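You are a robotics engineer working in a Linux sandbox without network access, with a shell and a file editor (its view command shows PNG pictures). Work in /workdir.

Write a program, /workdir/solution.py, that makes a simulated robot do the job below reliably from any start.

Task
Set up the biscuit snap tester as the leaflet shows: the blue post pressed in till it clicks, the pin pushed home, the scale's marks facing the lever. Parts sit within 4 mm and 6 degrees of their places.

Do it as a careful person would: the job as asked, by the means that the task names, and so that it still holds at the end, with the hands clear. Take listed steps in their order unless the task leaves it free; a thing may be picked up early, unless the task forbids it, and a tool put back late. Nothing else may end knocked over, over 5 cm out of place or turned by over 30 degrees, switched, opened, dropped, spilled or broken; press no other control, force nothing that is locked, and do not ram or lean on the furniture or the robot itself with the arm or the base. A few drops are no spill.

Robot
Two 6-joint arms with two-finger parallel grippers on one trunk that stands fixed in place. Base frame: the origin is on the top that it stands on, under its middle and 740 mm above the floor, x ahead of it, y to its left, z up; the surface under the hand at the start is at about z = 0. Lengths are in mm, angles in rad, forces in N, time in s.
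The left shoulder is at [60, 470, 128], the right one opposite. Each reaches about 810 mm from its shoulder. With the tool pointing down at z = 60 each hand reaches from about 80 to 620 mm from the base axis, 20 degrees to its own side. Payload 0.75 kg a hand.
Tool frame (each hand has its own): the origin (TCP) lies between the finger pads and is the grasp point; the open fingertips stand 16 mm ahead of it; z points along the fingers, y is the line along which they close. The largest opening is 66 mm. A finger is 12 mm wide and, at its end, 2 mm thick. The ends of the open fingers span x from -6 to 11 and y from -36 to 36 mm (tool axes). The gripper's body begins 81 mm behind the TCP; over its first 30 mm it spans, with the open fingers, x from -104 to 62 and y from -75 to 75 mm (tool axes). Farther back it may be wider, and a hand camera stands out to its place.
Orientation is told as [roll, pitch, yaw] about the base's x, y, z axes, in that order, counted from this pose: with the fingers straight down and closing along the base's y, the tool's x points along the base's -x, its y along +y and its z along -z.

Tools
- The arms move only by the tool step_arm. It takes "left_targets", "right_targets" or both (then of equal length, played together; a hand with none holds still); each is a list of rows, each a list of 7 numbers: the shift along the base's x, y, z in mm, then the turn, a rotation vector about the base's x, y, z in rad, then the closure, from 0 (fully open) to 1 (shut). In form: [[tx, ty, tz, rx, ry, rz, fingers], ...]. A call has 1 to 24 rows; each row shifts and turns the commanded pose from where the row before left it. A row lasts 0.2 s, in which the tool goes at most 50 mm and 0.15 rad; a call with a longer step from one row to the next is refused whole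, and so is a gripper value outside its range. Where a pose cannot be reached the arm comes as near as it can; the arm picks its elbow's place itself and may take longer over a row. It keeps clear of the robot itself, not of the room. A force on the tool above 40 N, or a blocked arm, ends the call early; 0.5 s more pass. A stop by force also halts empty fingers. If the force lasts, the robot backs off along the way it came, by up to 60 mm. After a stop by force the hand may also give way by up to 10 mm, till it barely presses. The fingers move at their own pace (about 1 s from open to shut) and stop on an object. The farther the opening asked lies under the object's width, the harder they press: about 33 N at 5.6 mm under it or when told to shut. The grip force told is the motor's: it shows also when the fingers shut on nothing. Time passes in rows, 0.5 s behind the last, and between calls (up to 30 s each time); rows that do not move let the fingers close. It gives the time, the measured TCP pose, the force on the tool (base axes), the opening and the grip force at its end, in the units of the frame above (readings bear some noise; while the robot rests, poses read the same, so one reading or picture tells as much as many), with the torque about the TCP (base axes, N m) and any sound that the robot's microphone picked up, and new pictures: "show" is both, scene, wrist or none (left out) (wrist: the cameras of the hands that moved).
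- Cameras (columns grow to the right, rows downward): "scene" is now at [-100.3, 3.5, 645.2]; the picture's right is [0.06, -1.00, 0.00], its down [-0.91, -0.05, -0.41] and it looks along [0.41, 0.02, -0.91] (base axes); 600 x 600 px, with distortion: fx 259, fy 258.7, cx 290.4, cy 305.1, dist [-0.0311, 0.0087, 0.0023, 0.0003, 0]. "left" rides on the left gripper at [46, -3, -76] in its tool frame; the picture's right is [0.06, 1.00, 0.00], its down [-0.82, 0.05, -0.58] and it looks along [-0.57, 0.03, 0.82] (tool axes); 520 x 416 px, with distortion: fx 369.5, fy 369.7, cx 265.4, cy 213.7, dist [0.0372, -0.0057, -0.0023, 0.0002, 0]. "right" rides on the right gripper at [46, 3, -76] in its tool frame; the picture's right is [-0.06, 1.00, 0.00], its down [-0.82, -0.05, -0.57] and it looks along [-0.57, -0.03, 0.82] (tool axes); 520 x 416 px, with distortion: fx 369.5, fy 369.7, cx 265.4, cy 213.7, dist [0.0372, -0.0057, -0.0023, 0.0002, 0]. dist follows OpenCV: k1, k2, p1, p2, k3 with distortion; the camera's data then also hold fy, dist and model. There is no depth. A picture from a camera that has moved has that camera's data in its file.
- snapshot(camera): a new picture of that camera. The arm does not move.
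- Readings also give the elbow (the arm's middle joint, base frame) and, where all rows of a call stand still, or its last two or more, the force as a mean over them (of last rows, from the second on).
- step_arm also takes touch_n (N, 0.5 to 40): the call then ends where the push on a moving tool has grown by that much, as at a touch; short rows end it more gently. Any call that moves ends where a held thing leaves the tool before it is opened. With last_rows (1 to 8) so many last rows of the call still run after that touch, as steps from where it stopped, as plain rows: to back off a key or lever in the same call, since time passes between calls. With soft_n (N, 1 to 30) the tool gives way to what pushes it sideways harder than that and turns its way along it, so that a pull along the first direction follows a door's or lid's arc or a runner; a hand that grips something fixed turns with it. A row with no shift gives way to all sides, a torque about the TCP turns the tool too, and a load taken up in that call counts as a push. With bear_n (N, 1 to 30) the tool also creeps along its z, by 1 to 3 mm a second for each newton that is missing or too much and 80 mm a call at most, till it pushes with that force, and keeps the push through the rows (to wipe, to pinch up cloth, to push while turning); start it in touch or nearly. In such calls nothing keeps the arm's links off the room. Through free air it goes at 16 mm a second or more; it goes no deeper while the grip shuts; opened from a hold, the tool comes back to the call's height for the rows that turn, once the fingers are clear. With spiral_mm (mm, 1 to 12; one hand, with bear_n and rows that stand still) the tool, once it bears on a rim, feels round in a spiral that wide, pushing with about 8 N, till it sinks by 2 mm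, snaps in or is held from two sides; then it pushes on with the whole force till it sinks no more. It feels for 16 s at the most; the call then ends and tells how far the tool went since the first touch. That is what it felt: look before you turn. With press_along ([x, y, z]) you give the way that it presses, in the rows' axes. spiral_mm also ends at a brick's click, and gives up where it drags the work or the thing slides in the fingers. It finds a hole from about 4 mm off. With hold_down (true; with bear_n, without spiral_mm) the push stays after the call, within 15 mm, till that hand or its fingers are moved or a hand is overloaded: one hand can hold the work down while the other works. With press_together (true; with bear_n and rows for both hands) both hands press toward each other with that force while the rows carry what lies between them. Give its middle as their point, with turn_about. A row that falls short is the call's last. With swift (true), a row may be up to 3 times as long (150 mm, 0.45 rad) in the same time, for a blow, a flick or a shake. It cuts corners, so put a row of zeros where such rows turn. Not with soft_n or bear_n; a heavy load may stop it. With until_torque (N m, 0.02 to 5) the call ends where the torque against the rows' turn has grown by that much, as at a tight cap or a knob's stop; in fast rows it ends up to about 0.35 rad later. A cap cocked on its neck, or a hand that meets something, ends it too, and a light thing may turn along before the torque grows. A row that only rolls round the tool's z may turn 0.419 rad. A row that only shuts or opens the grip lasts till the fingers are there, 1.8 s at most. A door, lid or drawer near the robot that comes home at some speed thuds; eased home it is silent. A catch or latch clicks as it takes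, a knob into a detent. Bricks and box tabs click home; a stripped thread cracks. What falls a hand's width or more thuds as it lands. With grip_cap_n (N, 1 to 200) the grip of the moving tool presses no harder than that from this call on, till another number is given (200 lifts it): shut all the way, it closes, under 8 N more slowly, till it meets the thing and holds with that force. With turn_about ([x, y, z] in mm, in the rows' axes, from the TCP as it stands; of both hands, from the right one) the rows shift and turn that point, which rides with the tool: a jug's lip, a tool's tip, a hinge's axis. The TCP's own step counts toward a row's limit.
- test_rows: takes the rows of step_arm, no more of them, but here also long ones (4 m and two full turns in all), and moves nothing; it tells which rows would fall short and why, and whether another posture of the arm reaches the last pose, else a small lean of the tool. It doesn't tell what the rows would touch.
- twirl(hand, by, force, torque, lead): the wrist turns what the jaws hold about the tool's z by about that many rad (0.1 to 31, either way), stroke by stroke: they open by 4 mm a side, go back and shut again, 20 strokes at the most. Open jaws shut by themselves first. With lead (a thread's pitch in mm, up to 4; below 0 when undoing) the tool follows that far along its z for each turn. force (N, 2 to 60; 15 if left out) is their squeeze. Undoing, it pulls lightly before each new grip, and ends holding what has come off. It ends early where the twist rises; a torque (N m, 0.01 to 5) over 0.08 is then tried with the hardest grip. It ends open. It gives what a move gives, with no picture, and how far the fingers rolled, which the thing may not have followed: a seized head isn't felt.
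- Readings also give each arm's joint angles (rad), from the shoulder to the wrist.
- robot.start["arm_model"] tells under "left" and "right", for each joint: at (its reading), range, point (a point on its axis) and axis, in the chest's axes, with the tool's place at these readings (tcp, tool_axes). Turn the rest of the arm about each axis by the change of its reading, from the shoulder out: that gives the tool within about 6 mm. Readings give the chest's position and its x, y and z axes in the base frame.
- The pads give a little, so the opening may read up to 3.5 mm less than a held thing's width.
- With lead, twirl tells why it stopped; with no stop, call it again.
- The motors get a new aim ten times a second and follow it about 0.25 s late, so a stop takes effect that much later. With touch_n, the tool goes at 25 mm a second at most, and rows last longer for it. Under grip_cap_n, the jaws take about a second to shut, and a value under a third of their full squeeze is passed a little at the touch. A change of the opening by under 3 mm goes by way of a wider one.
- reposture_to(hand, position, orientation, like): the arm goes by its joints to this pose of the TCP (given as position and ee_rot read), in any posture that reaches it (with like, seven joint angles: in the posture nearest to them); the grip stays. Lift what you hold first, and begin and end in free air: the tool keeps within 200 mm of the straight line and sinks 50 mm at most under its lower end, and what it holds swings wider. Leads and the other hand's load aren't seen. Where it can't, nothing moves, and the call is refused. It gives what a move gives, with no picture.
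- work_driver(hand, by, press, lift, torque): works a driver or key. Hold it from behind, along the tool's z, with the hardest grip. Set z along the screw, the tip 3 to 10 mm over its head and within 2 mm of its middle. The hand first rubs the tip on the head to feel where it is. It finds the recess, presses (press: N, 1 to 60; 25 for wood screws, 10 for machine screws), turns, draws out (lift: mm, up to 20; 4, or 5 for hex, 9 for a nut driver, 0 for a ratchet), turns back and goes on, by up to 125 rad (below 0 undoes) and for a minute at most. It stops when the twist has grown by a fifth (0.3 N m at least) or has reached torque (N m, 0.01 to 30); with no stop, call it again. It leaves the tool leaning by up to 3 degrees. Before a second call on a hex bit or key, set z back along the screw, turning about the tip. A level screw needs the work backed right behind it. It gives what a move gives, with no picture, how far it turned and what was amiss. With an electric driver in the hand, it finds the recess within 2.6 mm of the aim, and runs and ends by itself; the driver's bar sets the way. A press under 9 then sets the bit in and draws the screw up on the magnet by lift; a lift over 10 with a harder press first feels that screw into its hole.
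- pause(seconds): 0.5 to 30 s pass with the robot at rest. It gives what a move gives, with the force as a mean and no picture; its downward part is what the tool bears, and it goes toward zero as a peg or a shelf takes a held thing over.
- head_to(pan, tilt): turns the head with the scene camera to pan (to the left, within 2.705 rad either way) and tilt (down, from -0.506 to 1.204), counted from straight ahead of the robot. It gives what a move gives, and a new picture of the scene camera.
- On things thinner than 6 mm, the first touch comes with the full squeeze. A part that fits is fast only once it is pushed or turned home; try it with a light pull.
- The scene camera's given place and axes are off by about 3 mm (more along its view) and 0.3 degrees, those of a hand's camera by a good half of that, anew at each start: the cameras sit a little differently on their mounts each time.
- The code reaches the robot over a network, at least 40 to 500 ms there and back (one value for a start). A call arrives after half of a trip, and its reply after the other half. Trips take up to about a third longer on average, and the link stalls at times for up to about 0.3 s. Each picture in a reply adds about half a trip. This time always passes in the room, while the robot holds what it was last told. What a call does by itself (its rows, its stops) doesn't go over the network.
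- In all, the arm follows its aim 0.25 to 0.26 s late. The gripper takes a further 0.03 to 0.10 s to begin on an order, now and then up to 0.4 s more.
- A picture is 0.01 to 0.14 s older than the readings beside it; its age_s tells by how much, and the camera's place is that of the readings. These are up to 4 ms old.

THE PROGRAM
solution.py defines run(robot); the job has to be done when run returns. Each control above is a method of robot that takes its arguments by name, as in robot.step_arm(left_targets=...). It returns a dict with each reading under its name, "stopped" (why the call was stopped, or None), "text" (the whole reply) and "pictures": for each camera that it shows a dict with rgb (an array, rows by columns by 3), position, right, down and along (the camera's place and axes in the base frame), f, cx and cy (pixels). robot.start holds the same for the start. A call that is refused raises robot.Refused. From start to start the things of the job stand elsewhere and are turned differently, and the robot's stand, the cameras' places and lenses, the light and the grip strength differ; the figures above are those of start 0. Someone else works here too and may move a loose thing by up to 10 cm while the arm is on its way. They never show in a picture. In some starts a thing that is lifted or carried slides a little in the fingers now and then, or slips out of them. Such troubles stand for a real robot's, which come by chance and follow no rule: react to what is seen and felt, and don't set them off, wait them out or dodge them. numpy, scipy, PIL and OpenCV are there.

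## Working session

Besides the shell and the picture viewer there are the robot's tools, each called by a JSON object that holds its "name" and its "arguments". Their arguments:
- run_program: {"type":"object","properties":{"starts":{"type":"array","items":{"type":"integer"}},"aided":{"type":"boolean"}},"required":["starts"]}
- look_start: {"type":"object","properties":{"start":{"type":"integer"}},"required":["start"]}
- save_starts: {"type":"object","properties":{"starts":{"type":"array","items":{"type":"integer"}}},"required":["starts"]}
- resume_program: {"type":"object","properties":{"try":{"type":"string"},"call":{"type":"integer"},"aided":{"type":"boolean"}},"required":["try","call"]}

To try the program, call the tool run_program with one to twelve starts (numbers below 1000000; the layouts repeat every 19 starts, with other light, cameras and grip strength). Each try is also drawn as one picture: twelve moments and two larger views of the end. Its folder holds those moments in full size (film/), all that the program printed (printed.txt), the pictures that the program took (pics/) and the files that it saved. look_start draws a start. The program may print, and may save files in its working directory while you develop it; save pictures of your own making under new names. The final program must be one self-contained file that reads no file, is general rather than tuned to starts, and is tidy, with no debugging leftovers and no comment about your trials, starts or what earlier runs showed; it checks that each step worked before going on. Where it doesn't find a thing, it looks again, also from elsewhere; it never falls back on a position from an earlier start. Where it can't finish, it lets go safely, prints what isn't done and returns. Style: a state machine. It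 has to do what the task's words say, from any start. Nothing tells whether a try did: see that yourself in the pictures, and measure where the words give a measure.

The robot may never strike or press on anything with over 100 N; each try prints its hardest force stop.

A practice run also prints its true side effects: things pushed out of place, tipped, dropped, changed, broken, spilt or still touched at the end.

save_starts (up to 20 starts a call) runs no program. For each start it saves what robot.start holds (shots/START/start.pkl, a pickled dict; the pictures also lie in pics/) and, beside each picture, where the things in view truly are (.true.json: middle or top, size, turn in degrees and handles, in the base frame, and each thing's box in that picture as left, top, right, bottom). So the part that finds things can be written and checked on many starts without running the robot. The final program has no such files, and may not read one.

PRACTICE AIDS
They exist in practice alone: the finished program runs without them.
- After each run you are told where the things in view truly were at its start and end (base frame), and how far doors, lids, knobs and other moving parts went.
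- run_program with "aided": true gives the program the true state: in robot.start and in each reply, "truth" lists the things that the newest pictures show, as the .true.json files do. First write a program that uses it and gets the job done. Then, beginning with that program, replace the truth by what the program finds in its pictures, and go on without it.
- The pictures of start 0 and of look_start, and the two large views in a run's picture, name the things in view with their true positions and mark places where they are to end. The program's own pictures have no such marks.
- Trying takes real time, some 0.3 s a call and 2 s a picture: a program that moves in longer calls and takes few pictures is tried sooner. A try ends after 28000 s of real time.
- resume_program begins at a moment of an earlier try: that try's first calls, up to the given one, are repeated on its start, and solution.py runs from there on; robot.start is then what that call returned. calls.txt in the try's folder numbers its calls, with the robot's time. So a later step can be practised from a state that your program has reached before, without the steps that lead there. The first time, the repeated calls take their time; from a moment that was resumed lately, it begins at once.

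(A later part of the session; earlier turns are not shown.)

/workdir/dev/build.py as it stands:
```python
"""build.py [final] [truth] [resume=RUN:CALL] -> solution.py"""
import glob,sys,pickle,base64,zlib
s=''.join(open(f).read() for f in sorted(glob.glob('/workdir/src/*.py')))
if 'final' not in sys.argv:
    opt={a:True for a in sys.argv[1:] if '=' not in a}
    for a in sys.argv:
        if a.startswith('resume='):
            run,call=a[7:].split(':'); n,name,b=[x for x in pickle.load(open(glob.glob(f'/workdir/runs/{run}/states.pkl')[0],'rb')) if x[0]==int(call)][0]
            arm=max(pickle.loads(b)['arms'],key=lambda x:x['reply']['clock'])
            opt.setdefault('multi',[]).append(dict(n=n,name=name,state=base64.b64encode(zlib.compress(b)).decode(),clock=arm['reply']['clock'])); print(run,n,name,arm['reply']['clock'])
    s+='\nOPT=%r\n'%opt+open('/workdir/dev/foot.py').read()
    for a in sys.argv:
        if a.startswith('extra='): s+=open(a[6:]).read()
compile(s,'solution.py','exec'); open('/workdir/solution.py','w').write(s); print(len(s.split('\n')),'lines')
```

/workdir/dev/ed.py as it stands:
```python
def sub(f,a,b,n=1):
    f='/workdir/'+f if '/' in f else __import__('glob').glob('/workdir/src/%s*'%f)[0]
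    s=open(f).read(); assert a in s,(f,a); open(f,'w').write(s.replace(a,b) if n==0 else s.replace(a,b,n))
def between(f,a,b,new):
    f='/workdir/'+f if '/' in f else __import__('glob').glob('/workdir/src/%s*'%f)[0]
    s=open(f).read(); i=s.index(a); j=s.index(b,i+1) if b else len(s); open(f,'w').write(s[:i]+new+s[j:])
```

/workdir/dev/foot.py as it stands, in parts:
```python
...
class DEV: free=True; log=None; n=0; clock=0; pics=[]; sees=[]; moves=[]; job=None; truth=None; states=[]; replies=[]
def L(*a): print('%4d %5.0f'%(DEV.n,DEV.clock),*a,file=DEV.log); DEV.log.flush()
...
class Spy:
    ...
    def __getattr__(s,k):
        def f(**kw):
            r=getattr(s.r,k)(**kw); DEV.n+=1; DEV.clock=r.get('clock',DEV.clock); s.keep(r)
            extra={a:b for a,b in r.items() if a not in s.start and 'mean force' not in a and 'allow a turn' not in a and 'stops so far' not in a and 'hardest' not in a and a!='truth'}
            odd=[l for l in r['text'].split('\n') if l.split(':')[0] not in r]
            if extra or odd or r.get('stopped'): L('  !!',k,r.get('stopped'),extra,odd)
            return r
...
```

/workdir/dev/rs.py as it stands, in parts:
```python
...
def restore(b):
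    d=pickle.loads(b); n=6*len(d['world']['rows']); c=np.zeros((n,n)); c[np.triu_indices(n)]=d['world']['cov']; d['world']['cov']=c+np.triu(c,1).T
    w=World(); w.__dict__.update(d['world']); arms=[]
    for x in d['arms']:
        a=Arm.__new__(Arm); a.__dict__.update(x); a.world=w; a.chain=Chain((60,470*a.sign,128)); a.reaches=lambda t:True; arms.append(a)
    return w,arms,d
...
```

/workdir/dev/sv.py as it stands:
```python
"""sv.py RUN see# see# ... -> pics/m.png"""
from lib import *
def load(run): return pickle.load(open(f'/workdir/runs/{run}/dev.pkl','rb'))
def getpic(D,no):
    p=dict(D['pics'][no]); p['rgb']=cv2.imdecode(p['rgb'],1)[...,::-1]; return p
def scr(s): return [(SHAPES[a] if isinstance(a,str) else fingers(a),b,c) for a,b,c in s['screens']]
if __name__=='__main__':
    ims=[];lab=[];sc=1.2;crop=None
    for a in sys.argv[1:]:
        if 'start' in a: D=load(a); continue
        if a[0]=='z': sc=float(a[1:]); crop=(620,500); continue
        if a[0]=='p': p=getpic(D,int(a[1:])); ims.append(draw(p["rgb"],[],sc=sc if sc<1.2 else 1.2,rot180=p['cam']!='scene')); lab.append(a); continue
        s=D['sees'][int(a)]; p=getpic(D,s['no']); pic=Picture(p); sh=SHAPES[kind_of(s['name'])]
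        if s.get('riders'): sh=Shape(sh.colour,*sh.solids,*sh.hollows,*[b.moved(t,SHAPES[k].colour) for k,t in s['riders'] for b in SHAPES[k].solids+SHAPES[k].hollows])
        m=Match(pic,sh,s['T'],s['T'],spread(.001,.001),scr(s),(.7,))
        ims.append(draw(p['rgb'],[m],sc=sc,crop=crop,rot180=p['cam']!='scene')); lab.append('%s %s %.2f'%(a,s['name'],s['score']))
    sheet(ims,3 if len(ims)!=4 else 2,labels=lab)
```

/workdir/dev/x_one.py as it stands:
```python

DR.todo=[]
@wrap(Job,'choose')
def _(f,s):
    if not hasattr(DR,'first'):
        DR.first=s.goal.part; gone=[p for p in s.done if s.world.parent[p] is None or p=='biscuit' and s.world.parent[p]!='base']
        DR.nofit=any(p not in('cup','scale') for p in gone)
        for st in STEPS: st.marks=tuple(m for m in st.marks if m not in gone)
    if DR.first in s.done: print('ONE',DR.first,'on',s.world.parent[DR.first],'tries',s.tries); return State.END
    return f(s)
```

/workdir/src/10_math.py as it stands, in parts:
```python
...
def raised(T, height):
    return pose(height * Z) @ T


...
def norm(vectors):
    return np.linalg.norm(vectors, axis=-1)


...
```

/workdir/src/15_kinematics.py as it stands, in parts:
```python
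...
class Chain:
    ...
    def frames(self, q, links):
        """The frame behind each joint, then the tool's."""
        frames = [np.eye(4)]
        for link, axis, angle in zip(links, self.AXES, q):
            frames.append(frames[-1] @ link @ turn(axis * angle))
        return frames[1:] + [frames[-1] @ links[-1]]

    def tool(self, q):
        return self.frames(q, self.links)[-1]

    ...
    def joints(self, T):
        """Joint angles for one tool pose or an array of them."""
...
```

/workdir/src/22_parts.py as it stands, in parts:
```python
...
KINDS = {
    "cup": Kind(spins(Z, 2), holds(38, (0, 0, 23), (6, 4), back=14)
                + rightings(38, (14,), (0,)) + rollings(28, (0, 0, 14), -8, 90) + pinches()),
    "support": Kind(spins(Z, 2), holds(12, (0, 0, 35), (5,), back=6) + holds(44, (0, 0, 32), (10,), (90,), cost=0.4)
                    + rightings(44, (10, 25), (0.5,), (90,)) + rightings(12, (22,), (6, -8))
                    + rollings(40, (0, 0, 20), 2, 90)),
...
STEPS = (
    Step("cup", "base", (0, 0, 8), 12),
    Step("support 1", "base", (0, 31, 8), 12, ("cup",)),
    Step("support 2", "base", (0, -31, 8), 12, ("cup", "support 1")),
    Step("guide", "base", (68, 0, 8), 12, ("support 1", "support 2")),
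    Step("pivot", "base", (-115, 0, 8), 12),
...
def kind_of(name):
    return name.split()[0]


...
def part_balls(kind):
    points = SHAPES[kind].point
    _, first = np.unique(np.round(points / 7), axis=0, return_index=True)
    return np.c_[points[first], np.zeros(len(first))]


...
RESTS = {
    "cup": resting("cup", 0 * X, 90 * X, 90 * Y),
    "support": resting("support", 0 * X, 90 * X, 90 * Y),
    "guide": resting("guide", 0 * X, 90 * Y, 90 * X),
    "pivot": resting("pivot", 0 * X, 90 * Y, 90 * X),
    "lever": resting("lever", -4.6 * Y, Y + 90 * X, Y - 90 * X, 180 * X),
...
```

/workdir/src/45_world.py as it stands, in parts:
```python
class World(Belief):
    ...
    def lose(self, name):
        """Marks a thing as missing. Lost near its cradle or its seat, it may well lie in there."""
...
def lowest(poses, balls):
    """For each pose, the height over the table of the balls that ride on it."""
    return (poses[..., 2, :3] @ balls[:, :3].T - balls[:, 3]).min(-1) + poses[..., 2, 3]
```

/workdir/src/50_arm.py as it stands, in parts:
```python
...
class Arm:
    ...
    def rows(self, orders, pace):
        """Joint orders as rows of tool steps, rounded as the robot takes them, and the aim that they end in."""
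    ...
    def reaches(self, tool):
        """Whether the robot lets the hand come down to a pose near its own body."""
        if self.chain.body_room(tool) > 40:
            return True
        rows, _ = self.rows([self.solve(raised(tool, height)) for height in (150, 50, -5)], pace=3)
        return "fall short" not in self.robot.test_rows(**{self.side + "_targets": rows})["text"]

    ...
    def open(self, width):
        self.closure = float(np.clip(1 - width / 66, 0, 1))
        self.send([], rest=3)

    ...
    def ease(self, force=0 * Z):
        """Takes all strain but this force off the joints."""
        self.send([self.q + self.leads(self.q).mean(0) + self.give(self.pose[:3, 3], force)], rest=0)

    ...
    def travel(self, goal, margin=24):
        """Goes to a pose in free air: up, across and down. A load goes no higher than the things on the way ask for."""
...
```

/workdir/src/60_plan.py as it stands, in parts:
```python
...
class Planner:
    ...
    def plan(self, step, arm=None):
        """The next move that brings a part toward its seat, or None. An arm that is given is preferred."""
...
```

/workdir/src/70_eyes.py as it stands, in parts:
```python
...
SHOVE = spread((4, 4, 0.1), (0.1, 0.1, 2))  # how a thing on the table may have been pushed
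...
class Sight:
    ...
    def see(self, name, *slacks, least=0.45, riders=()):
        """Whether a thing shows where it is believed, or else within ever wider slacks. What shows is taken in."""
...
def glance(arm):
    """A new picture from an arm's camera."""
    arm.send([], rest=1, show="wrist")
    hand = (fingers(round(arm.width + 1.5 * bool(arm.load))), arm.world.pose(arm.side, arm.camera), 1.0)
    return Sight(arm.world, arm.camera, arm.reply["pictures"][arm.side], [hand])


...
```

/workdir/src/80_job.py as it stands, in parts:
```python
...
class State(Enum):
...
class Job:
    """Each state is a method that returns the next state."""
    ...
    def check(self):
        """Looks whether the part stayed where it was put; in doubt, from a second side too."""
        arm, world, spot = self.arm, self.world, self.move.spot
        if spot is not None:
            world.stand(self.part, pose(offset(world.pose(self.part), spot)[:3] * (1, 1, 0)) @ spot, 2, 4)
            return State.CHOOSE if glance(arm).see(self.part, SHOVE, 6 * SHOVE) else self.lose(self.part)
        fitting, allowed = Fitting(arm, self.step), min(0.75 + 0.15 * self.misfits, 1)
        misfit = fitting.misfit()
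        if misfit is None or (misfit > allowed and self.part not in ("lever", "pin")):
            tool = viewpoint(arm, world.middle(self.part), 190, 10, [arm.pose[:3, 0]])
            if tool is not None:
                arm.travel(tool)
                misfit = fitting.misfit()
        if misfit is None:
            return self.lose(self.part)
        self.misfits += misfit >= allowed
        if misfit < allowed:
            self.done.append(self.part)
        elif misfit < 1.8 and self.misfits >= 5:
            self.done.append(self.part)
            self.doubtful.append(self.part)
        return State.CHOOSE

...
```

{"name": "resume_program", "arguments": {"try": "025_start96", "call": 836}}

```text
start 96: the program ran to its end; ended at 2269 s after 62 calls; force stops 0; side effects: none; picture: runs/030_start96/film.png
truly, at the start (base frame, mm): tester base middle [294.0, 111.0, 10.0], turned -144.0 degrees; guide post middle [373.0, 427.0, 43.0], turned -85.0 degrees; biscuit support middle [212.0, 560.0, 23.0], turned -114.0 degrees; biscuit support middle [609.0, 464.0, 23.0], turned -92.0 degrees; crumb cup middle [216.0, 351.0, 14.0], turned 144.0 degrees; scale plate middle [461.0, 482.0, 50.0], turned -108.0 degrees; finger biscuit middle [366.0, 543.0, 19.0], turned -85.0 degrees; lever arm middle [441.0, -241.0, 37.0], turned -83.0 degrees; pivot pin middle [368.0, -181.0, 34.0], turned -83.0 degrees; weight carrier middle [341.0, -416.0, 30.0], turned -168.0 degrees; large weight middle [221.0, -99.0, 6.0], turned -57.0 degrees; medium weight middle [114.0, -120.0, 6.0], turned -8.0 degrees; small weight middle [126.0, -317.0, 5.0], turned -62.0 degrees; pivot post middle [404.0, 287.0, 44.0], turned 0.0 degrees; leaflet middle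 [604.0, 112.0, 133.0], turned -90.0 degrees; lever holder middle [406.0, -242.0, 20.0], turned -83.0 degrees
truly, at the end (base frame, mm): tester base middle [294.0, 111.0, 10.0], turned -144.0 degrees; guide post middle [239.0, 71.0, 51.0], turned 36.0 degrees; biscuit support middle [275.0, 136.0, 31.0], turned 36.0 degrees; biscuit support middle [312.0, 86.0, 31.0], turned -144.0 degrees; crumb cup middle [293.0, 111.0, 22.0], turned 36.0 degrees; scale plate middle [225.0, 6.0, 58.0], turned -144.0 degrees; finger biscuit middle [292.0, 112.0, 53.0], turned -144.0 degrees; lever arm middle [303.0, 118.0, 74.0], turned -144.0 degrees; pivot pin middle [383.0, 183.0, 81.0], turned -144.0 degrees; weight carrier middle [197.0, 40.0, 105.0], turned -92.0 degrees; large weight middle [197.0, 40.0, 97.0], turned -108.0 degrees; medium weight middle [198.0, 41.0, 109.0], turned 61.0 degrees; small weight middle [197.0, 41.0, 120.0], turned -173.0 degrees; pivot post middle [386.0, 179.0, 52.0], turned -143.0 degrees; lever holder middle [406.0, -241.0, 20.0], turned -83.0 degrees; leaflet middle [604.0, 112.0, 133.0], turned -90.0 degrees
resumed 836 2067.8 2067.8
ONE small on carrier tries 3
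calls 898 pics 11 sim 2268.5 cpu 68 real 284
```

{"name": "resume_program", "arguments": {"try": "025_start95", "call": 444}}

```text
start 95: the program ran to its end; ended at 1739 s after 254 calls; force stops 1, the hardest at 47 N; side effects: none; picture: runs/031_start95/film.png
truly, at the start (base frame, mm): tester base middle [142.0, 114.0, 10.0], turned -90.0 degrees; guide post middle [254.0, 361.0, 43.0], turned -101.0 degrees; biscuit support middle [394.0, 80.0, 23.0], turned 74.0 degrees; biscuit support middle [20.0, 326.0, 23.0], turned -27.0 degrees; crumb cup middle [319.0, 475.0, 14.0], turned -33.0 degrees; scale plate middle [357.0, 176.0, 50.0], turned -26.0 degrees; finger biscuit middle [448.0, 392.0, 19.0], turned -118.0 degrees; lever arm middle [362.0, -353.0, 37.0], turned -91.0 degrees; pivot pin middle [297.0, -284.0, 34.0], turned -91.0 degrees; weight carrier middle [585.0, -231.0, 30.0], turned -54.0 degrees; large weight middle [294.0, 31.0, 6.0], turned 49.0 degrees; medium weight middle [250.0, -148.0, 6.0], turned 94.0 degrees; small weight middle [314.0, -88.0, 5.0], turned 36.0 degrees; pivot post middle [409.0, 307.0, 44.0], turned -92.0 degrees; biscuit rest middle [448.0, 392.0, 7.0], turned -118.0 degrees; leaflet middle [603.0, 78.0, 133.0], turned -93.0 degrees
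truly, at the end (base frame, mm): tester base middle [142.0, 114.0, 10.0], turned -90.0 degrees; guide post middle [141.0, 47.0, 51.0], turned 90.0 degrees; biscuit support middle [173.0, 114.0, 31.0], turned 90.0 degrees; biscuit support middle [111.0, 114.0, 31.0], turned -90.0 degrees; crumb cup middle [142.0, 114.0, 22.0], turned -90.0 degrees; scale plate middle [357.0, 176.0, 50.0], turned -26.0 degrees; finger biscuit middle [430.0, 338.0, 6.0], turned -107.0 degrees; lever arm middle [158.0, -273.0, 12.0], turned -61.0 degrees; pivot pin middle [287.0, -283.0, 34.0], turned -93.0 degrees; weight carrier middle [585.0, -231.0, 30.0], turned -54.0 degrees; large weight middle [294.0, 31.0, 6.0], turned 49.0 degrees; medium weight middle [250.0, -148.0, 6.0], turned 94.0 degrees; small weight middle [314.0, -88.0, 5.0], turned 36.0 degrees; pivot post middle [143.0, 229.0, 52.0], turned -90.0 degrees; lever holder middle [327.0, -349.0, 20.0], turned -91.0 degrees; biscuit rest middle [448.0, 392.0, 7.0], turned -118.0 degrees
resumed 444 1050.4 1050.4
Not done: lever, pin, scale, carrier, large, medium, small
calls 647 pics 8 sim 1738.4 cpu 445 real 972
```

{"name": "resume_program", "arguments": {"try": "024_start76", "call": 53}}

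```text
start 76: the program ran to its end; ended at 394 s after 77 calls; force stops 0; side effects: none; picture: runs/032_start76/film.png
truly, at the start (base frame, mm): tester base middle [142.0, 114.0, 10.0], turned -90.0 degrees; guide post middle [254.0, 361.0, 43.0], turned -101.0 degrees; biscuit support middle [394.0, 80.0, 23.0], turned 74.0 degrees; biscuit support middle [20.0, 326.0, 23.0], turned -27.0 degrees; crumb cup middle [319.0, 475.0, 14.0], turned -33.0 degrees; scale plate middle [357.0, 176.0, 50.0], turned -26.0 degrees; finger biscuit middle [448.0, 392.0, 19.0], turned -118.0 degrees; lever arm middle [362.0, -353.0, 37.0], turned -91.0 degrees; pivot pin middle [297.0, -284.0, 34.0], turned -91.0 degrees; weight carrier middle [585.0, -231.0, 30.0], turned -54.0 degrees; large weight middle [294.0, 31.0, 6.0], turned 49.0 degrees; medium weight middle [250.0, -148.0, 6.0], turned 94.0 degrees; small weight middle [314.0, -88.0, 5.0], turned 36.0 degrees; pivot post middle [409.0, 307.0, 44.0], turned -92.0 degrees; biscuit rest middle [448.0, 392.0, 7.0], turned -118.0 degrees; leaflet middle [603.0, 78.0, 133.0], turned -93.0 degrees
truly, at the end (base frame, mm): tester base middle [142.0, 114.0, 10.0], turned -90.0 degrees; guide post middle [254.0, 361.0, 43.0], turned -101.0 degrees; biscuit support middle [394.0, 80.0, 23.0], turned 74.0 degrees; biscuit support middle [20.0, 326.0, 23.0], turned -27.0 degrees; crumb cup middle [142.0, 114.0, 22.0], turned 89.0 degrees; scale plate middle [357.0, 176.0, 50.0], turned -26.0 degrees; finger biscuit middle [448.0, 392.0, 19.0], turned -118.0 degrees; lever arm middle [362.0, -353.0, 37.0], turned -91.0 degrees; pivot pin middle [297.0, -284.0, 34.0], turned -91.0 degrees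; weight carrier middle [585.0, -231.0, 30.0], turned -54.0 degrees; large weight middle [294.0, 31.0, 6.0], turned 49.0 degrees; medium weight middle [250.0, -148.0, 6.0], turned 94.0 degrees; small weight middle [314.0, -88.0, 5.0], turned 36.0 degrees; pivot post middle [409.0, 307.0, 44.0], turned -92.0 degrees; lever holder middle [327.0, -349.0, 20.0], turned -91.0 degrees; leaflet middle [603.0, 78.0, 133.0], turned -93.0 degrees
resumed 53 190.0 190.0
ONE cup on base tries 4
calls 130 pics 16 sim 393.2 cpu 43 real 232
```

{"name": "resume_program", "arguments": {"try": "025_start99", "call": 71}}

```text
start 99: the program ran to its end; ended at 362 s after 89 calls; force stops 0; side effects: none; picture: runs/033_start99/film.png
truly, at the start (base frame, mm): tester base middle [323.0, 7.0, 10.0], turned -103.0 degrees; guide post middle [329.0, 262.0, 43.0], turned -127.0 degrees; biscuit support middle [415.0, 285.0, 23.0], turned 172.0 degrees; biscuit support middle [77.0, 269.0, 23.0], turned -139.0 degrees; crumb cup middle [197.0, 318.0, 14.0], turned -134.0 degrees; scale plate middle [341.0, 321.0, 50.0], turned -139.0 degrees; finger biscuit middle [327.0, 451.0, 19.0], turned -77.0 degrees; lever arm middle [465.0, -352.0, 37.0], turned -115.0 degrees; pivot pin middle [434.0, -262.0, 34.0], turned -115.0 degrees; weight carrier middle [139.0, -253.0, 30.0], turned -10.0 degrees; large weight middle [166.0, -98.0, 6.0], turned -151.0 degrees; medium weight middle [215.0, -218.0, 6.0], turned -132.0 degrees; small weight middle [80.0, -93.0, 5.0], turned 60.0 degrees; pivot post middle [478.0, 326.0, 44.0], turned 81.0 degrees; leaflet middle [550.0, 21.0, 133.0], turned -95.0 degrees; biscuit rest middle [327.0, 451.0, 7.0], turned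 -77.0 degrees
truly, at the end (base frame, mm): tester base middle [323.0, 7.0, 10.0], turned -103.0 degrees; guide post middle [329.0, 262.0, 43.0], turned -127.0 degrees; biscuit support middle [353.0, 0.0, 31.0], turned 77.0 degrees; biscuit support middle [77.0, 269.0, 23.0], turned -139.0 degrees; crumb cup middle [322.0, 7.0, 22.0], turned 77.0 degrees; scale plate middle [341.0, 321.0, 50.0], turned -139.0 degrees; finger biscuit middle [327.0, 451.0, 19.0], turned -77.0 degrees; lever arm middle [465.0, -352.0, 37.0], turned -115.0 degrees; pivot pin middle [434.0, -262.0, 34.0], turned -115.0 degrees; weight carrier middle [139.0, -253.0, 30.0], turned -10.0 degrees; large weight middle [166.0, -98.0, 6.0], turned -151.0 degrees; medium weight middle [215.0, -218.0, 6.0], turned -132.0 degrees; small weight middle [80.0, -93.0, 5.0], turned 60.0 degrees; pivot post middle [478.0, 326.0, 44.0], turned 81.0 degrees; leaflet middle [550.0, 21.0, 133.0], turned -95.0 degrees; lever holder middle [435.0, -334.0, 20.0], turned -115.0 degrees
resumed 71 150.7 150.7
ONE support 1 on base tries 4
calls 160 pics 18 sim 361.7 cpu 57 real 233
```

```bash
cd /workdir; dev/lp 031_start95 444 700 | grep -v "SEEK\|CHOOSE" | cut -c1-150 | head -70
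```

```text
444 RECOVER lever right
446 open 10.3 10.2
449 search p0 lever True .69 [328 -349.4 27] up -1.00
449 #1 p0 lever .77 s0 l1267 [0 0 -.2 -.1 .1 0]
449 #2 p0 lever .53 s1 l1254 [1.5 -2.2 1.3 -.1 0 -.1]
449 #3 p0 lever .51 s3 l1232 [-.1 -.7 2 0 0 -.4]
449 #4 p0 lever .60 s2 l1227 [3.2 .1 2.4 -.1 0 -.1]
449 #5 p0 lever .57 s17 l1243 [-.5 1.3 1.7 1.8 .1 .2]
449 #6 p0 lever .46 s0 l1232 [-.4 -.2 .1 .2 0 .1]
449 #7 p0 lever .77 s0 l1209 [0 0 .2 -.1 -.1 0]
449 #8 p0 lever .54 s1 l1195 [1.5 2.1 -1.4 -.1 .1 0]
449 #9 p0 lever .50 s1 l1212 [0 .9 -2 0 0 .2]
449 #10 p0 lever .59 s3 l1211 [3.6 .1 -2.4 -.2 0 .1]
449 #11 p0 lever .55 s16 l1265 [-.3 -1.3 -1.6 1.7 -.1 -.3]
449 #12 p0 lever .42 s2 l1286 [-.3 .3 .1 .4 -.3 -.2]
449 #13 p0 lever .63 s3 l1337 [-1.7 .1 -.6 .3 .3 .1]
449 #14 p0 lever .39 s2 l1361 [.7 -.3 .3 -.5 .3 -.1]
449 #15 p0 lever .50 s16 l1329 [-.1 1.2 -1.8 -1.7 .2 -.3]
449 #16 p0 lever .57 s1 l1328 [-1.5 .1 -2.3 0 0 -.1]
449 #17 p0 lever .49 s1 l1290 [-1.5 -1 -2 -.1 0 0]
449 #18 p0 lever .51 s2 l1260 [-2.6 -2.1 -1.3 .1 0 0]
449 #19 p0 lever .67 s3 l1279 [-1.7 -.1 .6 .3 -.3 -.1]
449 #20 p0 lever .39 s3 l1296 [-1.3 .4 .2 -.5 -.2 .1]
449 #21 p0 lever .51 s16 l1305 [-.3 -1.3 1.7 -1.7 -.1 .2]
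449 #22 p0 lever .55 s1 l1342 [-1.2 0 2.3 .1 0 -.1]
449 #23 p0 lever .47 s1 l1304 [-1.3 1 2 -.1 0 .1]
449 #24 p0 lever .50 s6 l1351 [-.5 -5.5 -3.2 .3 0 0]
449 plan lever right w 12 lean 0 cost 1.6 [328.2 -338.8 42.3] spot [140 -280 19.8]
449 APPROACH lever right
452 #25 p1 lever .96 s0 l939 [-1 .4 .2 .2 .2 .1]
452 #26 p1 lever .46 s1 l1285 [-.6 -2.5 1.6 .3 0 .2]
452 #27 p1 lever .41 s4 l1263 [-2.6 3.2 -4 -.1 -.2 .5]
452 #28 p1 lever .50 s8 l905 [0 -.5 2.4 -1.1 .2 .9]
452 #29 p1 lever .45 s8 l1239 [-2.1 1 4 -1 .4 .5]
452 #30 p1 lever .46 s1 l1201 [-.9 2 1.2 .3 -.2 -.2]
452 #31 p1 lever .94 s0 l881 [.5 -.4 -.5 .2 .1 -.1]
452 #32 p1 lever .49 s2 l1184 [-3.7 2.4 -1.8 .1 .2 -.2]
452 #33 p1 lever .43 s4 l1244 [-.2 2.7 -2.7 .2 .2 -.7]
452 #34 p1 lever .48 s6 l905 [1.2 .1 -2.1 -.6 -.3 -.9]
452 #35 p1 lever .44 s6 l1255 [-6 -2.1 -3.1 -.6 -.1 0]
452 #36 p1 lever .45 s1 l1287 [-.5 -2.1 -1.1 -.1 -.1 0]
452 #37 p1 lever .66 s5 l957 [-4.3 -.4 1.1 -.3 .8 .1]
452 #38 p1 lever .40 s1 l1320 [-2.1 2 -1.1 0 .1 0]
452 #39 p1 lever .41 s6 l1300 [-.4 1.4 -3.7 .7 .5 -.6]
452 #40 p1 lever .41 s5 l926 [2.4 .6 -2.4 .3 .1 -1.1]
452 #41 p1 lever .41 s3 l1268 [-.2 -2 -3.1 .2 -.2 -.7]
452 #42 p1 lever .46 s3 l1206 [3.9 -2.3 -2 -.4 -.1 -.1]
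452 #43 p1 lever .74 s2 l898 [-2.8 .5 -.7 0 -.6 -.1]
452 #44 p1 lever .41 s4 l1213 [4 3.5 -2.1 .6 -.3 .1]
452 #45 p1 lever .40 s8 l1273 [1.8 -1.2 3.8 1.1 -.4 .5]
452 #46 p1 lever .39 s4 l929 [3 -.5 2.4 .2 -.1 .9]
452 #47 p1 lever .38 s4 l1295 [2.4 -2.5 -4.4 .5 .2 .4]
452 #48 p1 lever .40 s3 l1328 [-4.1 2.4 1.6 -.4 0 .1]
452 #49 p1 lever .96 s0 l939 [-1 .4 .2 .2 .2 .1]
452 #50 p1 holder .79 s3 l926 [-1.5 -.6 .6 0 -.3 .1]
452 #51 p1 pin .00 s0 l0 [0 0 0 0 0 0]
452 plan lever right w 12 lean 0 cost 1.7 [327.8 -338.9 42.3] spot [140 -280 19.8]
452 GRASP lever right
453 trim 0 c 1.0 [-.5 -.8 -4.9 0 -.2 -.1] -> [-.5 -.8 -4.9 0 -.2 -.1]
455 #52 p2 lever .94 s2 l894 [.1 .1 .8 .2 .3 0]
455 #53 p2 lever .41 s20 l1279 [1.4 -2.3 2.1 .2 -.5 .5]
455 #54 p2 lever .46 s39 l1089 [1.6 1.4 -4.7 -.1 -.1 .1]
455 #55 p2 lever .52 s16 l799 [-.6 -.2 -3.1 .3 -.1 .1]
455 #56 p2 lever .42 s27 l1166 [-1.5 2.1 3.2 -.5 .2 .2]
455 #57 p2 lever .43 s24 l1154 [-.8 -3.4 -1.7 .1 -.2 -.1]
455 #58 p2 lever .91 s1 l806 [0 -.1 -.6 .1 -.2 0]
455 #59 p2 lever .44 s19 l1153 [-2.3 2.2 -2.2 0 .4 -.4]
455 #60 p2 lever .43 s21 l1066 [-.6 1.7 -3.2 .1 -.1 0]
455 #61 p2 lever .52 s15 l775 [.7 -.2 -2.4 -.6 -.2 -.5]
455 #62 p2 lever .46 s27 l1075 [-1 -2.1 -3.1 -.5 -.3 -.3]
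```

```bash
cd /workdir && dev/lp 031_start95 455 700 | grep -v "SEEK\|CHOOSE" | awk '/ #[0-9]+ p/{if(++c[$3]>2) next} {print}' | cut -c1-150 | head -75
```

```text
455 #52 p2 lever .94 s2 l894 [.1 .1 .8 .2 .3 0]
455 #53 p2 lever .41 s20 l1279 [1.4 -2.3 2.1 .2 -.5 .5]
457 trim 2 c 1.0 [-.6 -.7 -4.6 .5 .1 .3] -> [-.2 .2 .5 .3 -.6 -.1]
458 shut 11.1 33.6
459 CARRY lever right
461 #77 p3 lever .85 s8 l833 [4.3 -.3 2.3 .9 -1.7 -.1]
461 SET_DOWN lever right
463 trim 2 c 1.0 [1.1 17.1 -4.7 -1.9 .4 0] -> [.1 1.8 .2 -.3 -.1 -.1]
464 push [149.3 -262.3 31.2]
465 push [148.9 -262.9 28.8]
466 push [149.8 -262.3 26.9]
467 push [148.7 -262.9 25.5]
468 push [148.6 -262.1 24.6]
468 RELEASE lever right
470 open 26.0 26.2
472 CHECK lever right
473 #79 p4 lever .51 s11 l663 [1.3 -5.5 -9.9 0 -1.5 1.4]
474 !! test_rows None {'every row is in reach': ''} []
474 plan lever right w 18 lean -15 cost 21.7 [130 -260.4 29.4] spot [70 -175 11.7]
474 APPROACH lever right
476 #82 p5 lever .35 s7 l939 [-1.9 2.3 1.3 -.1 .2 .8]
476 #83 p5 lever .55 s15 l1319 [-.2 -5 3.8 -.2 .2 -.6]
477 !! test_rows None {'every row is in reach': ''} []
479 #109 p6 lever .88 s4 l1087 [-.1 -.3 -.7 -.6 .3 -.5]
479 #110 p6 lever .38 s11 l764 [2.9 0 -1.1 .5 0 .2]
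480 !! test_rows None {'every row is in reach': ''} []
480 plan lever right w 21.6 lean 0 cost 17.6 [131.5 -260.5 31.2] spot [350 0 20.3]
480 GRASP lever right
482 trim 1 c 1.0 [-1 -3.4 -4.5 0 0 .2] -> [.6 -.2 .2 .1 .2 0]
484 #136 p7 lever .86 s17 l1338 [-1.3 -2.9 -.9 -1.1 .6 -.4]
484 #137 p7 lever .47 s22 l907 [-1.2 4.4 1.7 0 .1 .6]
485 !! step_arm stopped in row 5 (right hand): the force on the tool passed its limit at 47 N (the readings are from after the stop); the commanded po
485 RECOVER lever right
487 open 52.2 51.2
488 RECOVER lever right
490 open 76.3 66.3
491 RECOVER lever right
493 open 76.3 66.3
494 RECOVER lever right
496 open 76.3 66.3
497 RECOVER lever right
499 open 76.3 66.3
500 RECOVER lever right
502 open 76.3 66.3
503 RECOVER lever right
505 open 76.3 66.3
506 RECOVER lever right
508 open 76.3 66.3
509 RECOVER lever right
511 open 76.3 66.3
512 RECOVER lever right
514 open 76.3 66.3
515 RECOVER lever right
517 open 76.3 66.3
518 RECOVER lever right
520 open 76.3 66.3
521 RECOVER lever right
523 open 76.3 66.3
524 RECOVER lever right
526 open 76.3 66.3
527 RECOVER lever right
529 open 76.3 66.3
530 RECOVER lever right
532 open 76.3 66.3
533 RECOVER lever right
535 open 76.3 66.3
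536 RECOVER lever right
538 open 76.3 66.3
539 RECOVER lever right
541 open 76.3 66.3
542 RECOVER lever right
544 open 76.3 66.3
545 RECOVER lever right
547 open 76.3 66.3
548 RECOVER lever right
```

```bash
cd /workdir && grep "stopped in row" runs/031_start95/log.txt | cut -c1-700; python3 - <<'E'
import pickle,numpy as np
np.set_printoptions(precision=3,suppress=True,linewidth=200)
D=pickle.load(open('runs/031_start95/dev.pkl','rb'))
for m in D['moves']:
    if 476<=m['n']<=500: print(m['n'],m['q'],m['o'])
S=pickle.load(open('runs/031_start95/states.pkl','rb'))
for n,s,b in S:
    if s=='RECOVER' and n<495:
        a=pickle.loads(b)['arms'][1]; print(n,a['q'],a['order'],{k:v for k,v in a['reply'].items() if 'right' in k})
E
sed -n 36,50p runs/031_start95/calls.txt | tail -5; ls runs/031_start95/film
```

```text
 485  1212   !! step_arm stopped in row 5 (right hand): the force on the tool passed its limit at 47 N (the readings are from after the stop); the commanded pose is now the measured one {'stopped in row 5 (right hand)': 'the force on the tool passed its limit at 47 N (the readings are from after the stop); the commanded pose is now the measured one'} []
478 [ 2.01  -0.498  2.708 -0.745  0.989  0.298] [ 2.01  -0.517  2.709 -0.752  0.989  0.302]
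481 [ 1.933 -0.474  2.724 -0.782  0.916  0.288] [ 1.928 -0.476  2.727 -0.787  0.912  0.278]
482 [ 1.934 -0.456  2.738 -0.799  0.899  0.314] [ 1.933 -0.454  2.738 -0.802  0.892  0.312]
483 [ 1.788 -0.296  2.778 -0.997  0.692  0.44 ] [ 1.78  -0.29   2.779 -1.     0.682  0.44 ]
488 [ 1.749 -0.636  2.537 -0.68   1.068 -0.134] [ 1.748 -0.65   2.527 -0.678  1.076 -0.13 ]
491 [ 1.749 -0.664  2.47  -0.668  1.129 -0.188] [ 1.747 -0.678  2.463 -0.668  1.136 -0.189]
494 [ 1.746 -0.683  2.405 -0.659  1.178 -0.243] [ 1.748 -0.696  2.395 -0.663  1.191 -0.239]
497 [ 1.747 -0.696  2.34  -0.664  1.229 -0.281] [ 1.744 -0.708  2.326 -0.657  1.235 -0.286]
500 [ 1.748 -0.7    2.264 -0.659  1.281 -0.324] [ 1.743 -0.715  2.257 -0.66   1.283 -0.327]
444 [ 0.235 -0.097  1.829  0.409  1.335 -1.456] [ 0.236 -0.115  1.82   0.413  1.336 -1.453] {'right_position': [376.3, -314.7, 200.6], 'right_ee_rot': [-0.01, -0.409, 1.613], 'right_wrist_force': [-1.0, -0.1, -1.3], 'right_wrist_torque': [0.01, 0.05, 0.02], 'right_width': 0.0, 'right_gripper_force': 22.9, 'right_joint angles': [0.236, -0.098, 0.0, 1.829, 0.408, 1.335, -1.456], 'right_elbow': [90.9, -462.2, 430.5]}
485 [ 1.764 -0.28   2.781 -1.01   0.661  0.44 ] [ 1.764 -0.28   2.781 -1.01   0.661  0.44 ] {'right_position': [124.4, -258.2, 26.7], 'right_ee_rot': [-0.595, 0.003, 2.152], 'right_wrist_force': [-1.3, -1.8, 4.6], 'right_mean force': [-15.01, -19.33, 31.92], 'right_wrist_torque': [-0.08, 0.3, 0.05], 'right_width': 41.8, 'right_gripper_force': 0.0, 'right_joint angles': [1.763, -0.279, 0.0, 2.78, -1.011, 0.661, 0.44], 'right_elbow': [68.5, -494.2, 433.2], "right joints allow a turn about the tool's z of": [2.618, -1.571], 'stopped in row 5 (right hand)': 'the force on the tool passed its limit at 47 N (the readings are from after the stop);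 the commanded pose is now the measured one'}
488 [ 1.749 -0.636  2.537 -0.68   1.068 -0.134] [ 1.748 -0.65   2.527 -0.678  1.076 -0.13 ] {'right_position': [132.8, -253.2, 147.4], 'right_ee_rot': [-0.643, 0.009, 2.166], 'right_wrist_force': [-0.8, 1.8, -6.5], 'right_mean force': [-0.64, 1.74, -5.83], 'right_wrist_torque': [0.27, 0.02, 0.16], 'right_width': 51.7, 'right_gripper_force': 0.0, 'right_joint angles': [1.749, -0.635, 0.0, 2.538, -0.679, 1.068, -0.134], 'right_elbow': [84.1, -599.0, 406.8], "right joints allow a turn about the tool's z of": [3.142, -2.793]}
491 [ 1.749 -0.664  2.47  -0.668  1.129 -0.188] [ 1.747 -0.678  2.463 -0.668  1.136 -0.189] {'right_position': [134.1, -249.7, 172.9], 'right_ee_rot': [-0.66, 0.0, 2.168], 'right_wrist_force': [1.5, 0.3, -6.4], 'right_mean force': [0.18, 2.05, -4.94], 'right_wrist_torque': [0.2, 0.09, 0.18], 'right_width': 66.3, 'right_gripper_force': 0.0, 'right_joint angles': [1.749, -0.663, 0.0, 2.471, -0.668, 1.129, -0.188], 'right_elbow': [81.5, -603.9, 401.3], "right joints allow a turn about the tool's z of": [3.142, -2.793]}
494 [ 1.746 -0.683  2.405 -0.659  1.178 -0.243] [ 1.748 -0.696  2.395 -0.663  1.191 -0.239] {'right_position': [135.3, -246.4, 197.2], 'right_ee_rot': [-0.677, -0.009, 2.175], 'right_wrist_force': [-0.1, 2.3, -5.6], 'right_mean force': [-0.62, 2.1, -5.01], 'right_wrist_torque': [0.27, 0.01, 0.18], 'right_width': 66.3, 'right_gripper_force': 0.1, 'right_joint angles': [1.745, -0.682, 0.0, 2.405, -0.66, 1.178, -0.243], 'right_elbow': [87.0, -610.1, 398.5], "right joints allow a turn about the tool's z of": [3.316, -2.793]}
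46 118.9 s step_arm
47 121.1 s step_arm
48 122.0 s step_arm
49 124.9 s step_arm
50 126.9 s step_arm
00_1049s.png
01_1112s.png
02_1171s.png
03_1235s.png
04_1302s.png
05_1372s.png
06_1372s.png
07_1444s.png
08_1520s.png
09_1601s.png
10_1686s.png
11_1739s.png
```

View /workdir/runs/031_start95/film.png

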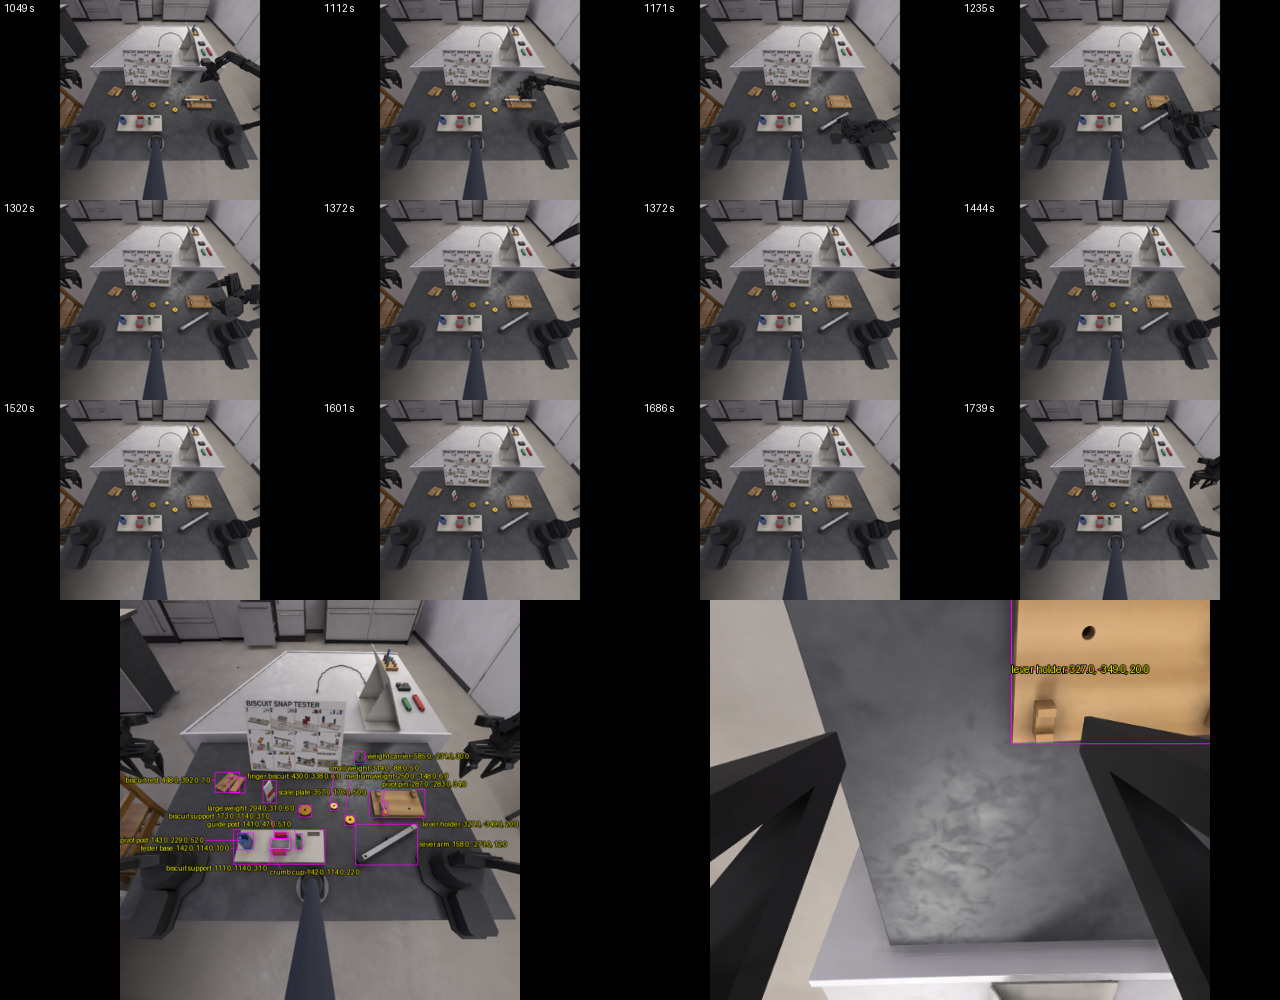

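```bash
cd /workdir && sed -n 484,496p runs/031_start95/calls.txt; grep -A6 "^ 488" runs/031_start95/log.txt | head -12; tail -12 runs/031_start95/log.txt | cut -c1-200; ls runs/031_start95; grep -c "refus" runs/*/calls.txt | grep -v ":0"
```

```text
484 1202.2 s step_arm
485 1211.9 s step_arm
486 1212.8 s step_arm
487 1214.4 s step_arm
488 1217.0 s step_arm
489 1225.5 s step_arm
490 1226.9 s step_arm
491 1228.4 s step_arm
492 1235.5 s step_arm
493 1236.8 s step_arm
494 1238.4 s step_arm
495 1245.6 s step_arm
496 1246.9 s step_arm
 488  1217 CHOOSE lever right
 488  1217 RECOVER lever right
 490  1227   open 76.3 66.3
 491  1228 CHOOSE lever right
 491  1228 RECOVER lever right
 493  1237   open 76.3 66.3
 494  1238 CHOOSE lever right
 494  1238 RECOVER lever right
 632  1697 CHOOSE lever right
 632  1697 RECOVER lever right
 634  1706   open 76.3 66.3
 635  1707 CHOOSE lever right
 635  1707 RECOVER lever right
 637  1716   open 76.3 66.3
 639  1718 RECOVER lever right
 641  1720   open 76.3 66.3
 642  1722 CHOOSE lever right
 642  1722 FINISH lever right
 643  1729   open 75.5 65.9
 644  1731   open 76.3 66.3
calls.txt
dev.pkl
film
film.png
log.txt
pics
printed.txt
solution.py
states.pkl
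```

```bash
cd /workdir/dev && export OMP_NUM_THREADS=1 OPENBLAS_NUM_THREADS=1; cat > tp2.py <<'E'
from rs import *
S=pickle.load(open('/workdir/runs/031_start95/states.pkl','rb'))
for call in (488,600):
    w,arms,d=restore([b for n,s,b in S if n>=call and s=='CHOOSE'][0])
    class R:
        def test_rows(s,**k):
            r=np.array(list(k.values())[0]); print(k.keys(),len(r),norm(r[:,:3]).sum(),norm(r[:,3:6]).sum(),r[:,6].max()); return dict(text='')
    for a in arms: del a.reaches; a.robot=R()
    P=Planner(w,arms); m=P.plan(STEPS[6]); print(m.arm.side,m.hold.width,m.hold.cost,d['job']['tries'],d['job']['upsets'],[(a.parked,a.aim_known) for a in arms])
E
python3 tp2.py
```

```text
dict_keys(['right_targets']) 3 181.97648545023355 0.05606850472960688 0.0
right 21.6 17.59561588169782 3 9 [(True, True), (False, False)]
dict_keys(['right_targets']) 8 731.2590978412337 0.8954048639089836 0.0
right 21.6 17.59561588169782 3 47 [(True, True), (False, False)]
```

```bash
cd /workdir && grep -h "test_rows" runs/0[12]*/log.txt | sed -E 's/^ *[0-9]+ +[0-9]+ +//; s/[0-9]+/N/g' | cut -c1-260 | sort | uniq -c | sort -rn | head; for d in runs/02[0145]*; do echo -n "$(grep -c test_rows $d/log.txt) "; done; cat > dev/x_tr.py <<'E'

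def _run(s,state):
    a=s.arms[1]; a.load=None; a.ease(); a.open(66)
    def t(tag,rows):
        try: print(tag,s.robot.test_rows(right_targets=rows)['text'][-200:].split('\n')[-1])
        except s.robot.Refused as e: print(tag,'REFUSED',e)
    q=np.array([1.749,-0.636,2.537,-0.68,1.068,-0.134]); T=a.chain.tool(np.array([1.764,-0.28,2.781,-1.01,0.661,0.44]))
    a.travel(a.frames(q)[-1])
    for h in (30,10,0,-5,-15,-30,-50):
        t(h,a.rows([a.chain.joints(raised(T,k)) for k in (150,50,h)],3)[0])
Job.run=_run
E
python3 - <<'E'
s=open('/workdir/dev/foot.py').read()
s=s.replace("            r=getattr(s.r,k)(**kw); DEV.n+=1;","            try: r=getattr(s.r,k)(**kw)\n            except s.Refused as e: L('  !! REFUSED',k,e,kw); raise\n            DEV.n+=1;")
open('/workdir/dev/foot.py','w').write(s)
E
python3 dev/build.py resume=025_start95:444 extra=dev/x_tr.py
```

```text
    299 !! test_rows None {'every row is in reach': ''} []
     75 !! test_rows None {'left hand would fall short': "row N (row N: the arm would meet the robot's body; short by N.N mm and N.N rad; no clear posture reaches the last pose from here; it does with the tool turned by [N.N, N.N, -N.N] rad about the base axes)"} []
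     48 !! test_rows None {'right hand would fall short': "row N, N (row N: the arm would meet the robot's body; short by N.N mm and N.N rad; no clear posture reaches the last pose from here)"} []
      8 !! test_rows None {'right hand would fall short': "row N, N (row N: the arm would meet the robot's body; short by N.N mm and N.N rad; no clear posture reaches the last pose from here; it does with the tool turned by [-N.N, N.N, N.N] rad about the base axes)"} 
      7 !! test_rows None {'right hand would fall short': "row N, N (row N: the arm would meet the robot's body; short by N.N mm and N.N rad; no clear posture reaches the last pose from here; it does with the tool turned by [N.N, N.N, -N.N] rad about the base axes)"} 
      4 !! test_rows None {'right hand would fall short': "row N, N (row N: the arm would meet the robot's body; short by N.N mm and N.N rad; another posture of the arm reaches the last pose)"} []
      2 !! test_rows None {'right hand would fall short': "row N, N (row N: the arm would meet the robot's body; short by N.N mm and N.N rad; no clear posture reaches the last pose from here; it does with the tool turned by [-N.N, N.N, -N.N] rad about the base axes)"}
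      2 !! test_rows None {'right hand would fall short': "row N, N (row N: the arm would meet the robot's body; short by N.N mm and N.N rad; no clear posture reaches the last pose from here; it does with the tool turned by [-N.N, -N.N, N.N] rad about the base axes)"}
      2 !! test_rows None {'right hand would fall short': "row N (row N: the arm would meet the robot's body; short by N.N mm and N.N rad; no clear posture reaches the last pose from here; it does with the tool turned by [-N.N, N.N, N.N] rad about the base axes)"} []
      1 !! test_rows None {'right hand would fall short': 'row N, N (row N: the arm would meet the other arm; short by N.N mm and N.N rad; no clear posture reaches the last pose from here; it does with the tool turned by [-N.N, -N.N, -N.N] rad about the base axes)'} [
2 7 6 6 3 8 9 6 2 2 7 6 6 2 7 9 4 11 0 9 6 2 7 4 4 5 5 8 7 0 3 0 4 2 5 3 0 5 6 5 4 11 12 4 7 9 6 7 025_start95 444 RECOVER 1050.4
2424 lines
```

{"name": "resume_program", "arguments": {"try": "025_start95", "call": 444}}

```text
start 95: the program ran to its end; ended at 1060 s after 10 calls; force stops 0; side effects: none; picture: runs/034_start95/film.png
truly, at the start (base frame, mm): tester base middle [142.0, 114.0, 10.0], turned -90.0 degrees; guide post middle [254.0, 361.0, 43.0], turned -101.0 degrees; biscuit support middle [394.0, 80.0, 23.0], turned 74.0 degrees; biscuit support middle [20.0, 326.0, 23.0], turned -27.0 degrees; crumb cup middle [319.0, 475.0, 14.0], turned -33.0 degrees; scale plate middle [357.0, 176.0, 50.0], turned -26.0 degrees; finger biscuit middle [448.0, 392.0, 19.0], turned -118.0 degrees; lever arm middle [362.0, -353.0, 37.0], turned -91.0 degrees; pivot pin middle [297.0, -284.0, 34.0], turned -91.0 degrees; weight carrier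 middle [585.0, -231.0, 30.0], turned -54.0 degrees; large weight middle [294.0, 31.0, 6.0], turned 49.0 degrees; medium weight middle [250.0, -148.0, 6.0], turned 94.0 degrees; small weight middle [314.0, -88.0, 5.0], turned 36.0 degrees; pivot post middle [409.0, 307.0, 44.0], turned -92.0 degrees; biscuit rest middle [448.0, 392.0, 7.0], turned -118.0 degrees; leaflet middle [603.0, 78.0, 133.0], turned -93.0 degrees
truly, at the end (base frame, mm): tester base middle [142.0, 114.0, 10.0], turned -90.0 degrees; guide post middle [141.0, 47.0, 51.0], turned 90.0 degrees; biscuit support middle [173.0, 114.0, 31.0], turned 90.0 degrees; biscuit support middle [111.0, 114.0, 31.0], turned -90.0 degrees; crumb cup middle [142.0, 114.0, 22.0], turned -90.0 degrees; scale plate middle [357.0, 176.0, 50.0], turned -26.0 degrees; finger biscuit middle [430.0, 338.0, 6.0], turned -107.0 degrees; lever arm middle [329.0, -352.0, 33.0], turned -91.0 degrees; pivot pin middle [287.0, -283.0, 34.0], turned -93.0 degrees; weight carrier middle [585.0, -231.0, 30.0], turned -54.0 degrees; large weight middle [294.0, 31.0, 6.0], turned 49.0 degrees; medium weight middle [250.0, -148.0, 6.0], turned 94.0 degrees; small weight middle [314.0, -88.0, 5.0], turned 36.0 degrees; pivot post middle [143.0, 229.0, 52.0], turned -90.0 degrees; lever holder middle [327.0, -349.0, 20.0], turned -91.0 degrees; biscuit rest middle [448.0, 392.0, 7.0], turned -118.0 degrees
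resumed 444 1050.4 1050.4
30 every row is in reach
10 every row is in reach
0 every row is in reach
-5 every row is in reach
-15 every row is in reach
-30 every row is in reach
-50 every row is in reach
calls 454 pics 0 sim 1058.5 cpu 1 real 7
```

```bash
cd /workdir/dev && export OMP_NUM_THREADS=1 OPENBLAS_NUM_THREADS=1; sed -i "s/P=Planner(w,arms); m=P.plan/P=Planner(w,arms); [P.shun(arms[1],w.pose('lever')@d['move'][0]) for _ in range(1+(call>500)*30)]; m=P.plan/" tp2.py; python3 tp2.py; cat ../runs/031_start95/printed.txt | head; grep -n "REFUSED\|test_rows" ../runs/031_start95/calls.txt | tail -8; wc -l ../runs/031_start95/calls.txt
```

```text
dict_keys(['right_targets']) 25 184.85752044335536 9.444166290103912 0.0
right 21.6 18.02260924720652 3 9 [(True, True), (False, False)]
dict_keys(['right_targets']) 26 731.1014392157643 9.456948863501568 0.0
right 21.6 18.02260924720652 3 47 [(True, True), (False, False)]
resumed 444 1050.4 1050.4
Not done: lever, pin, scale, carrier, large, medium, small
calls 647 pics 8 sim 1738.4 cpu 445 real 972
119:119 289.8 s test_rows
122:122 298.0 s test_rows
138:138 328.6 s test_rows
141:141 339.1 s test_rows
474:474 1166.8 s test_rows
477:477 1184.2 s test_rows
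480:480 1196.2 s test_rows
647 ../runs/031_start95/calls.txt
```

```bash
cd /workdir && cat > /tmp/e12.py <<'E'
import sys; sys.path.insert(0,'/workdir/dev')
from ed import *
sub('50','''        return "fall short" not in self.robot''','''        return len(rows) <= 24 and "fall short" not in self.robot''')
sub('80','''            return State.CHOOSE if glance(arm).see(self.part, SHOVE, 6 * SHOVE) else self.lose(self.part)
''','''            steady = lowest(spot, part_balls(kind_of(self.part))) < 3
            return State.CHOOSE if steady and glance(arm).see(self.part, SHOVE, 6 * SHOVE) else self.lose(self.part)
''')
E
python3 /tmp/e12.py; cd dev; python3 - <<'E'
from lib import *
for k in KINDS: print(k,[round(float(lowest(r,part_balls(k))),1) for r in RESTS[k]], round(max(float(lowest(r@t,part_balls(k))) for r in RESTS[k] for t in KINDS[k].twins),1))
E
```

```text
cup [0.0, 0.0, 0.0] 0.0
support [0.0, 0.0, 0.0] 0.0
guide [0.0, 0.0, 0.0] 0.0
pivot [0.0, 0.0, 0.0] 0.0
biscuit [0.0] 0.0
lever [0.0, 0.0, 0.0, 0.0] 0.0
pin [0.2, 0.0] 0.6
scale [0.0, 0.0, 0.0, 0.0] 0.0
carrier [0.0, 0.1, 0.1] 0.6
large [0.0, 0.1] 0.3
medium [0.0, 0.2] 0.3
small [0.0, 0.2] 0.5
```

```bash
cd /workdir; python3 dev/build.py resume=025_start95:444 extra=dev/x_drop.py extra=dev/x_one.py; rm -rf runs/*/pics
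```

```text
025_start95 444 RECOVER 1050.4
2459 lines
```

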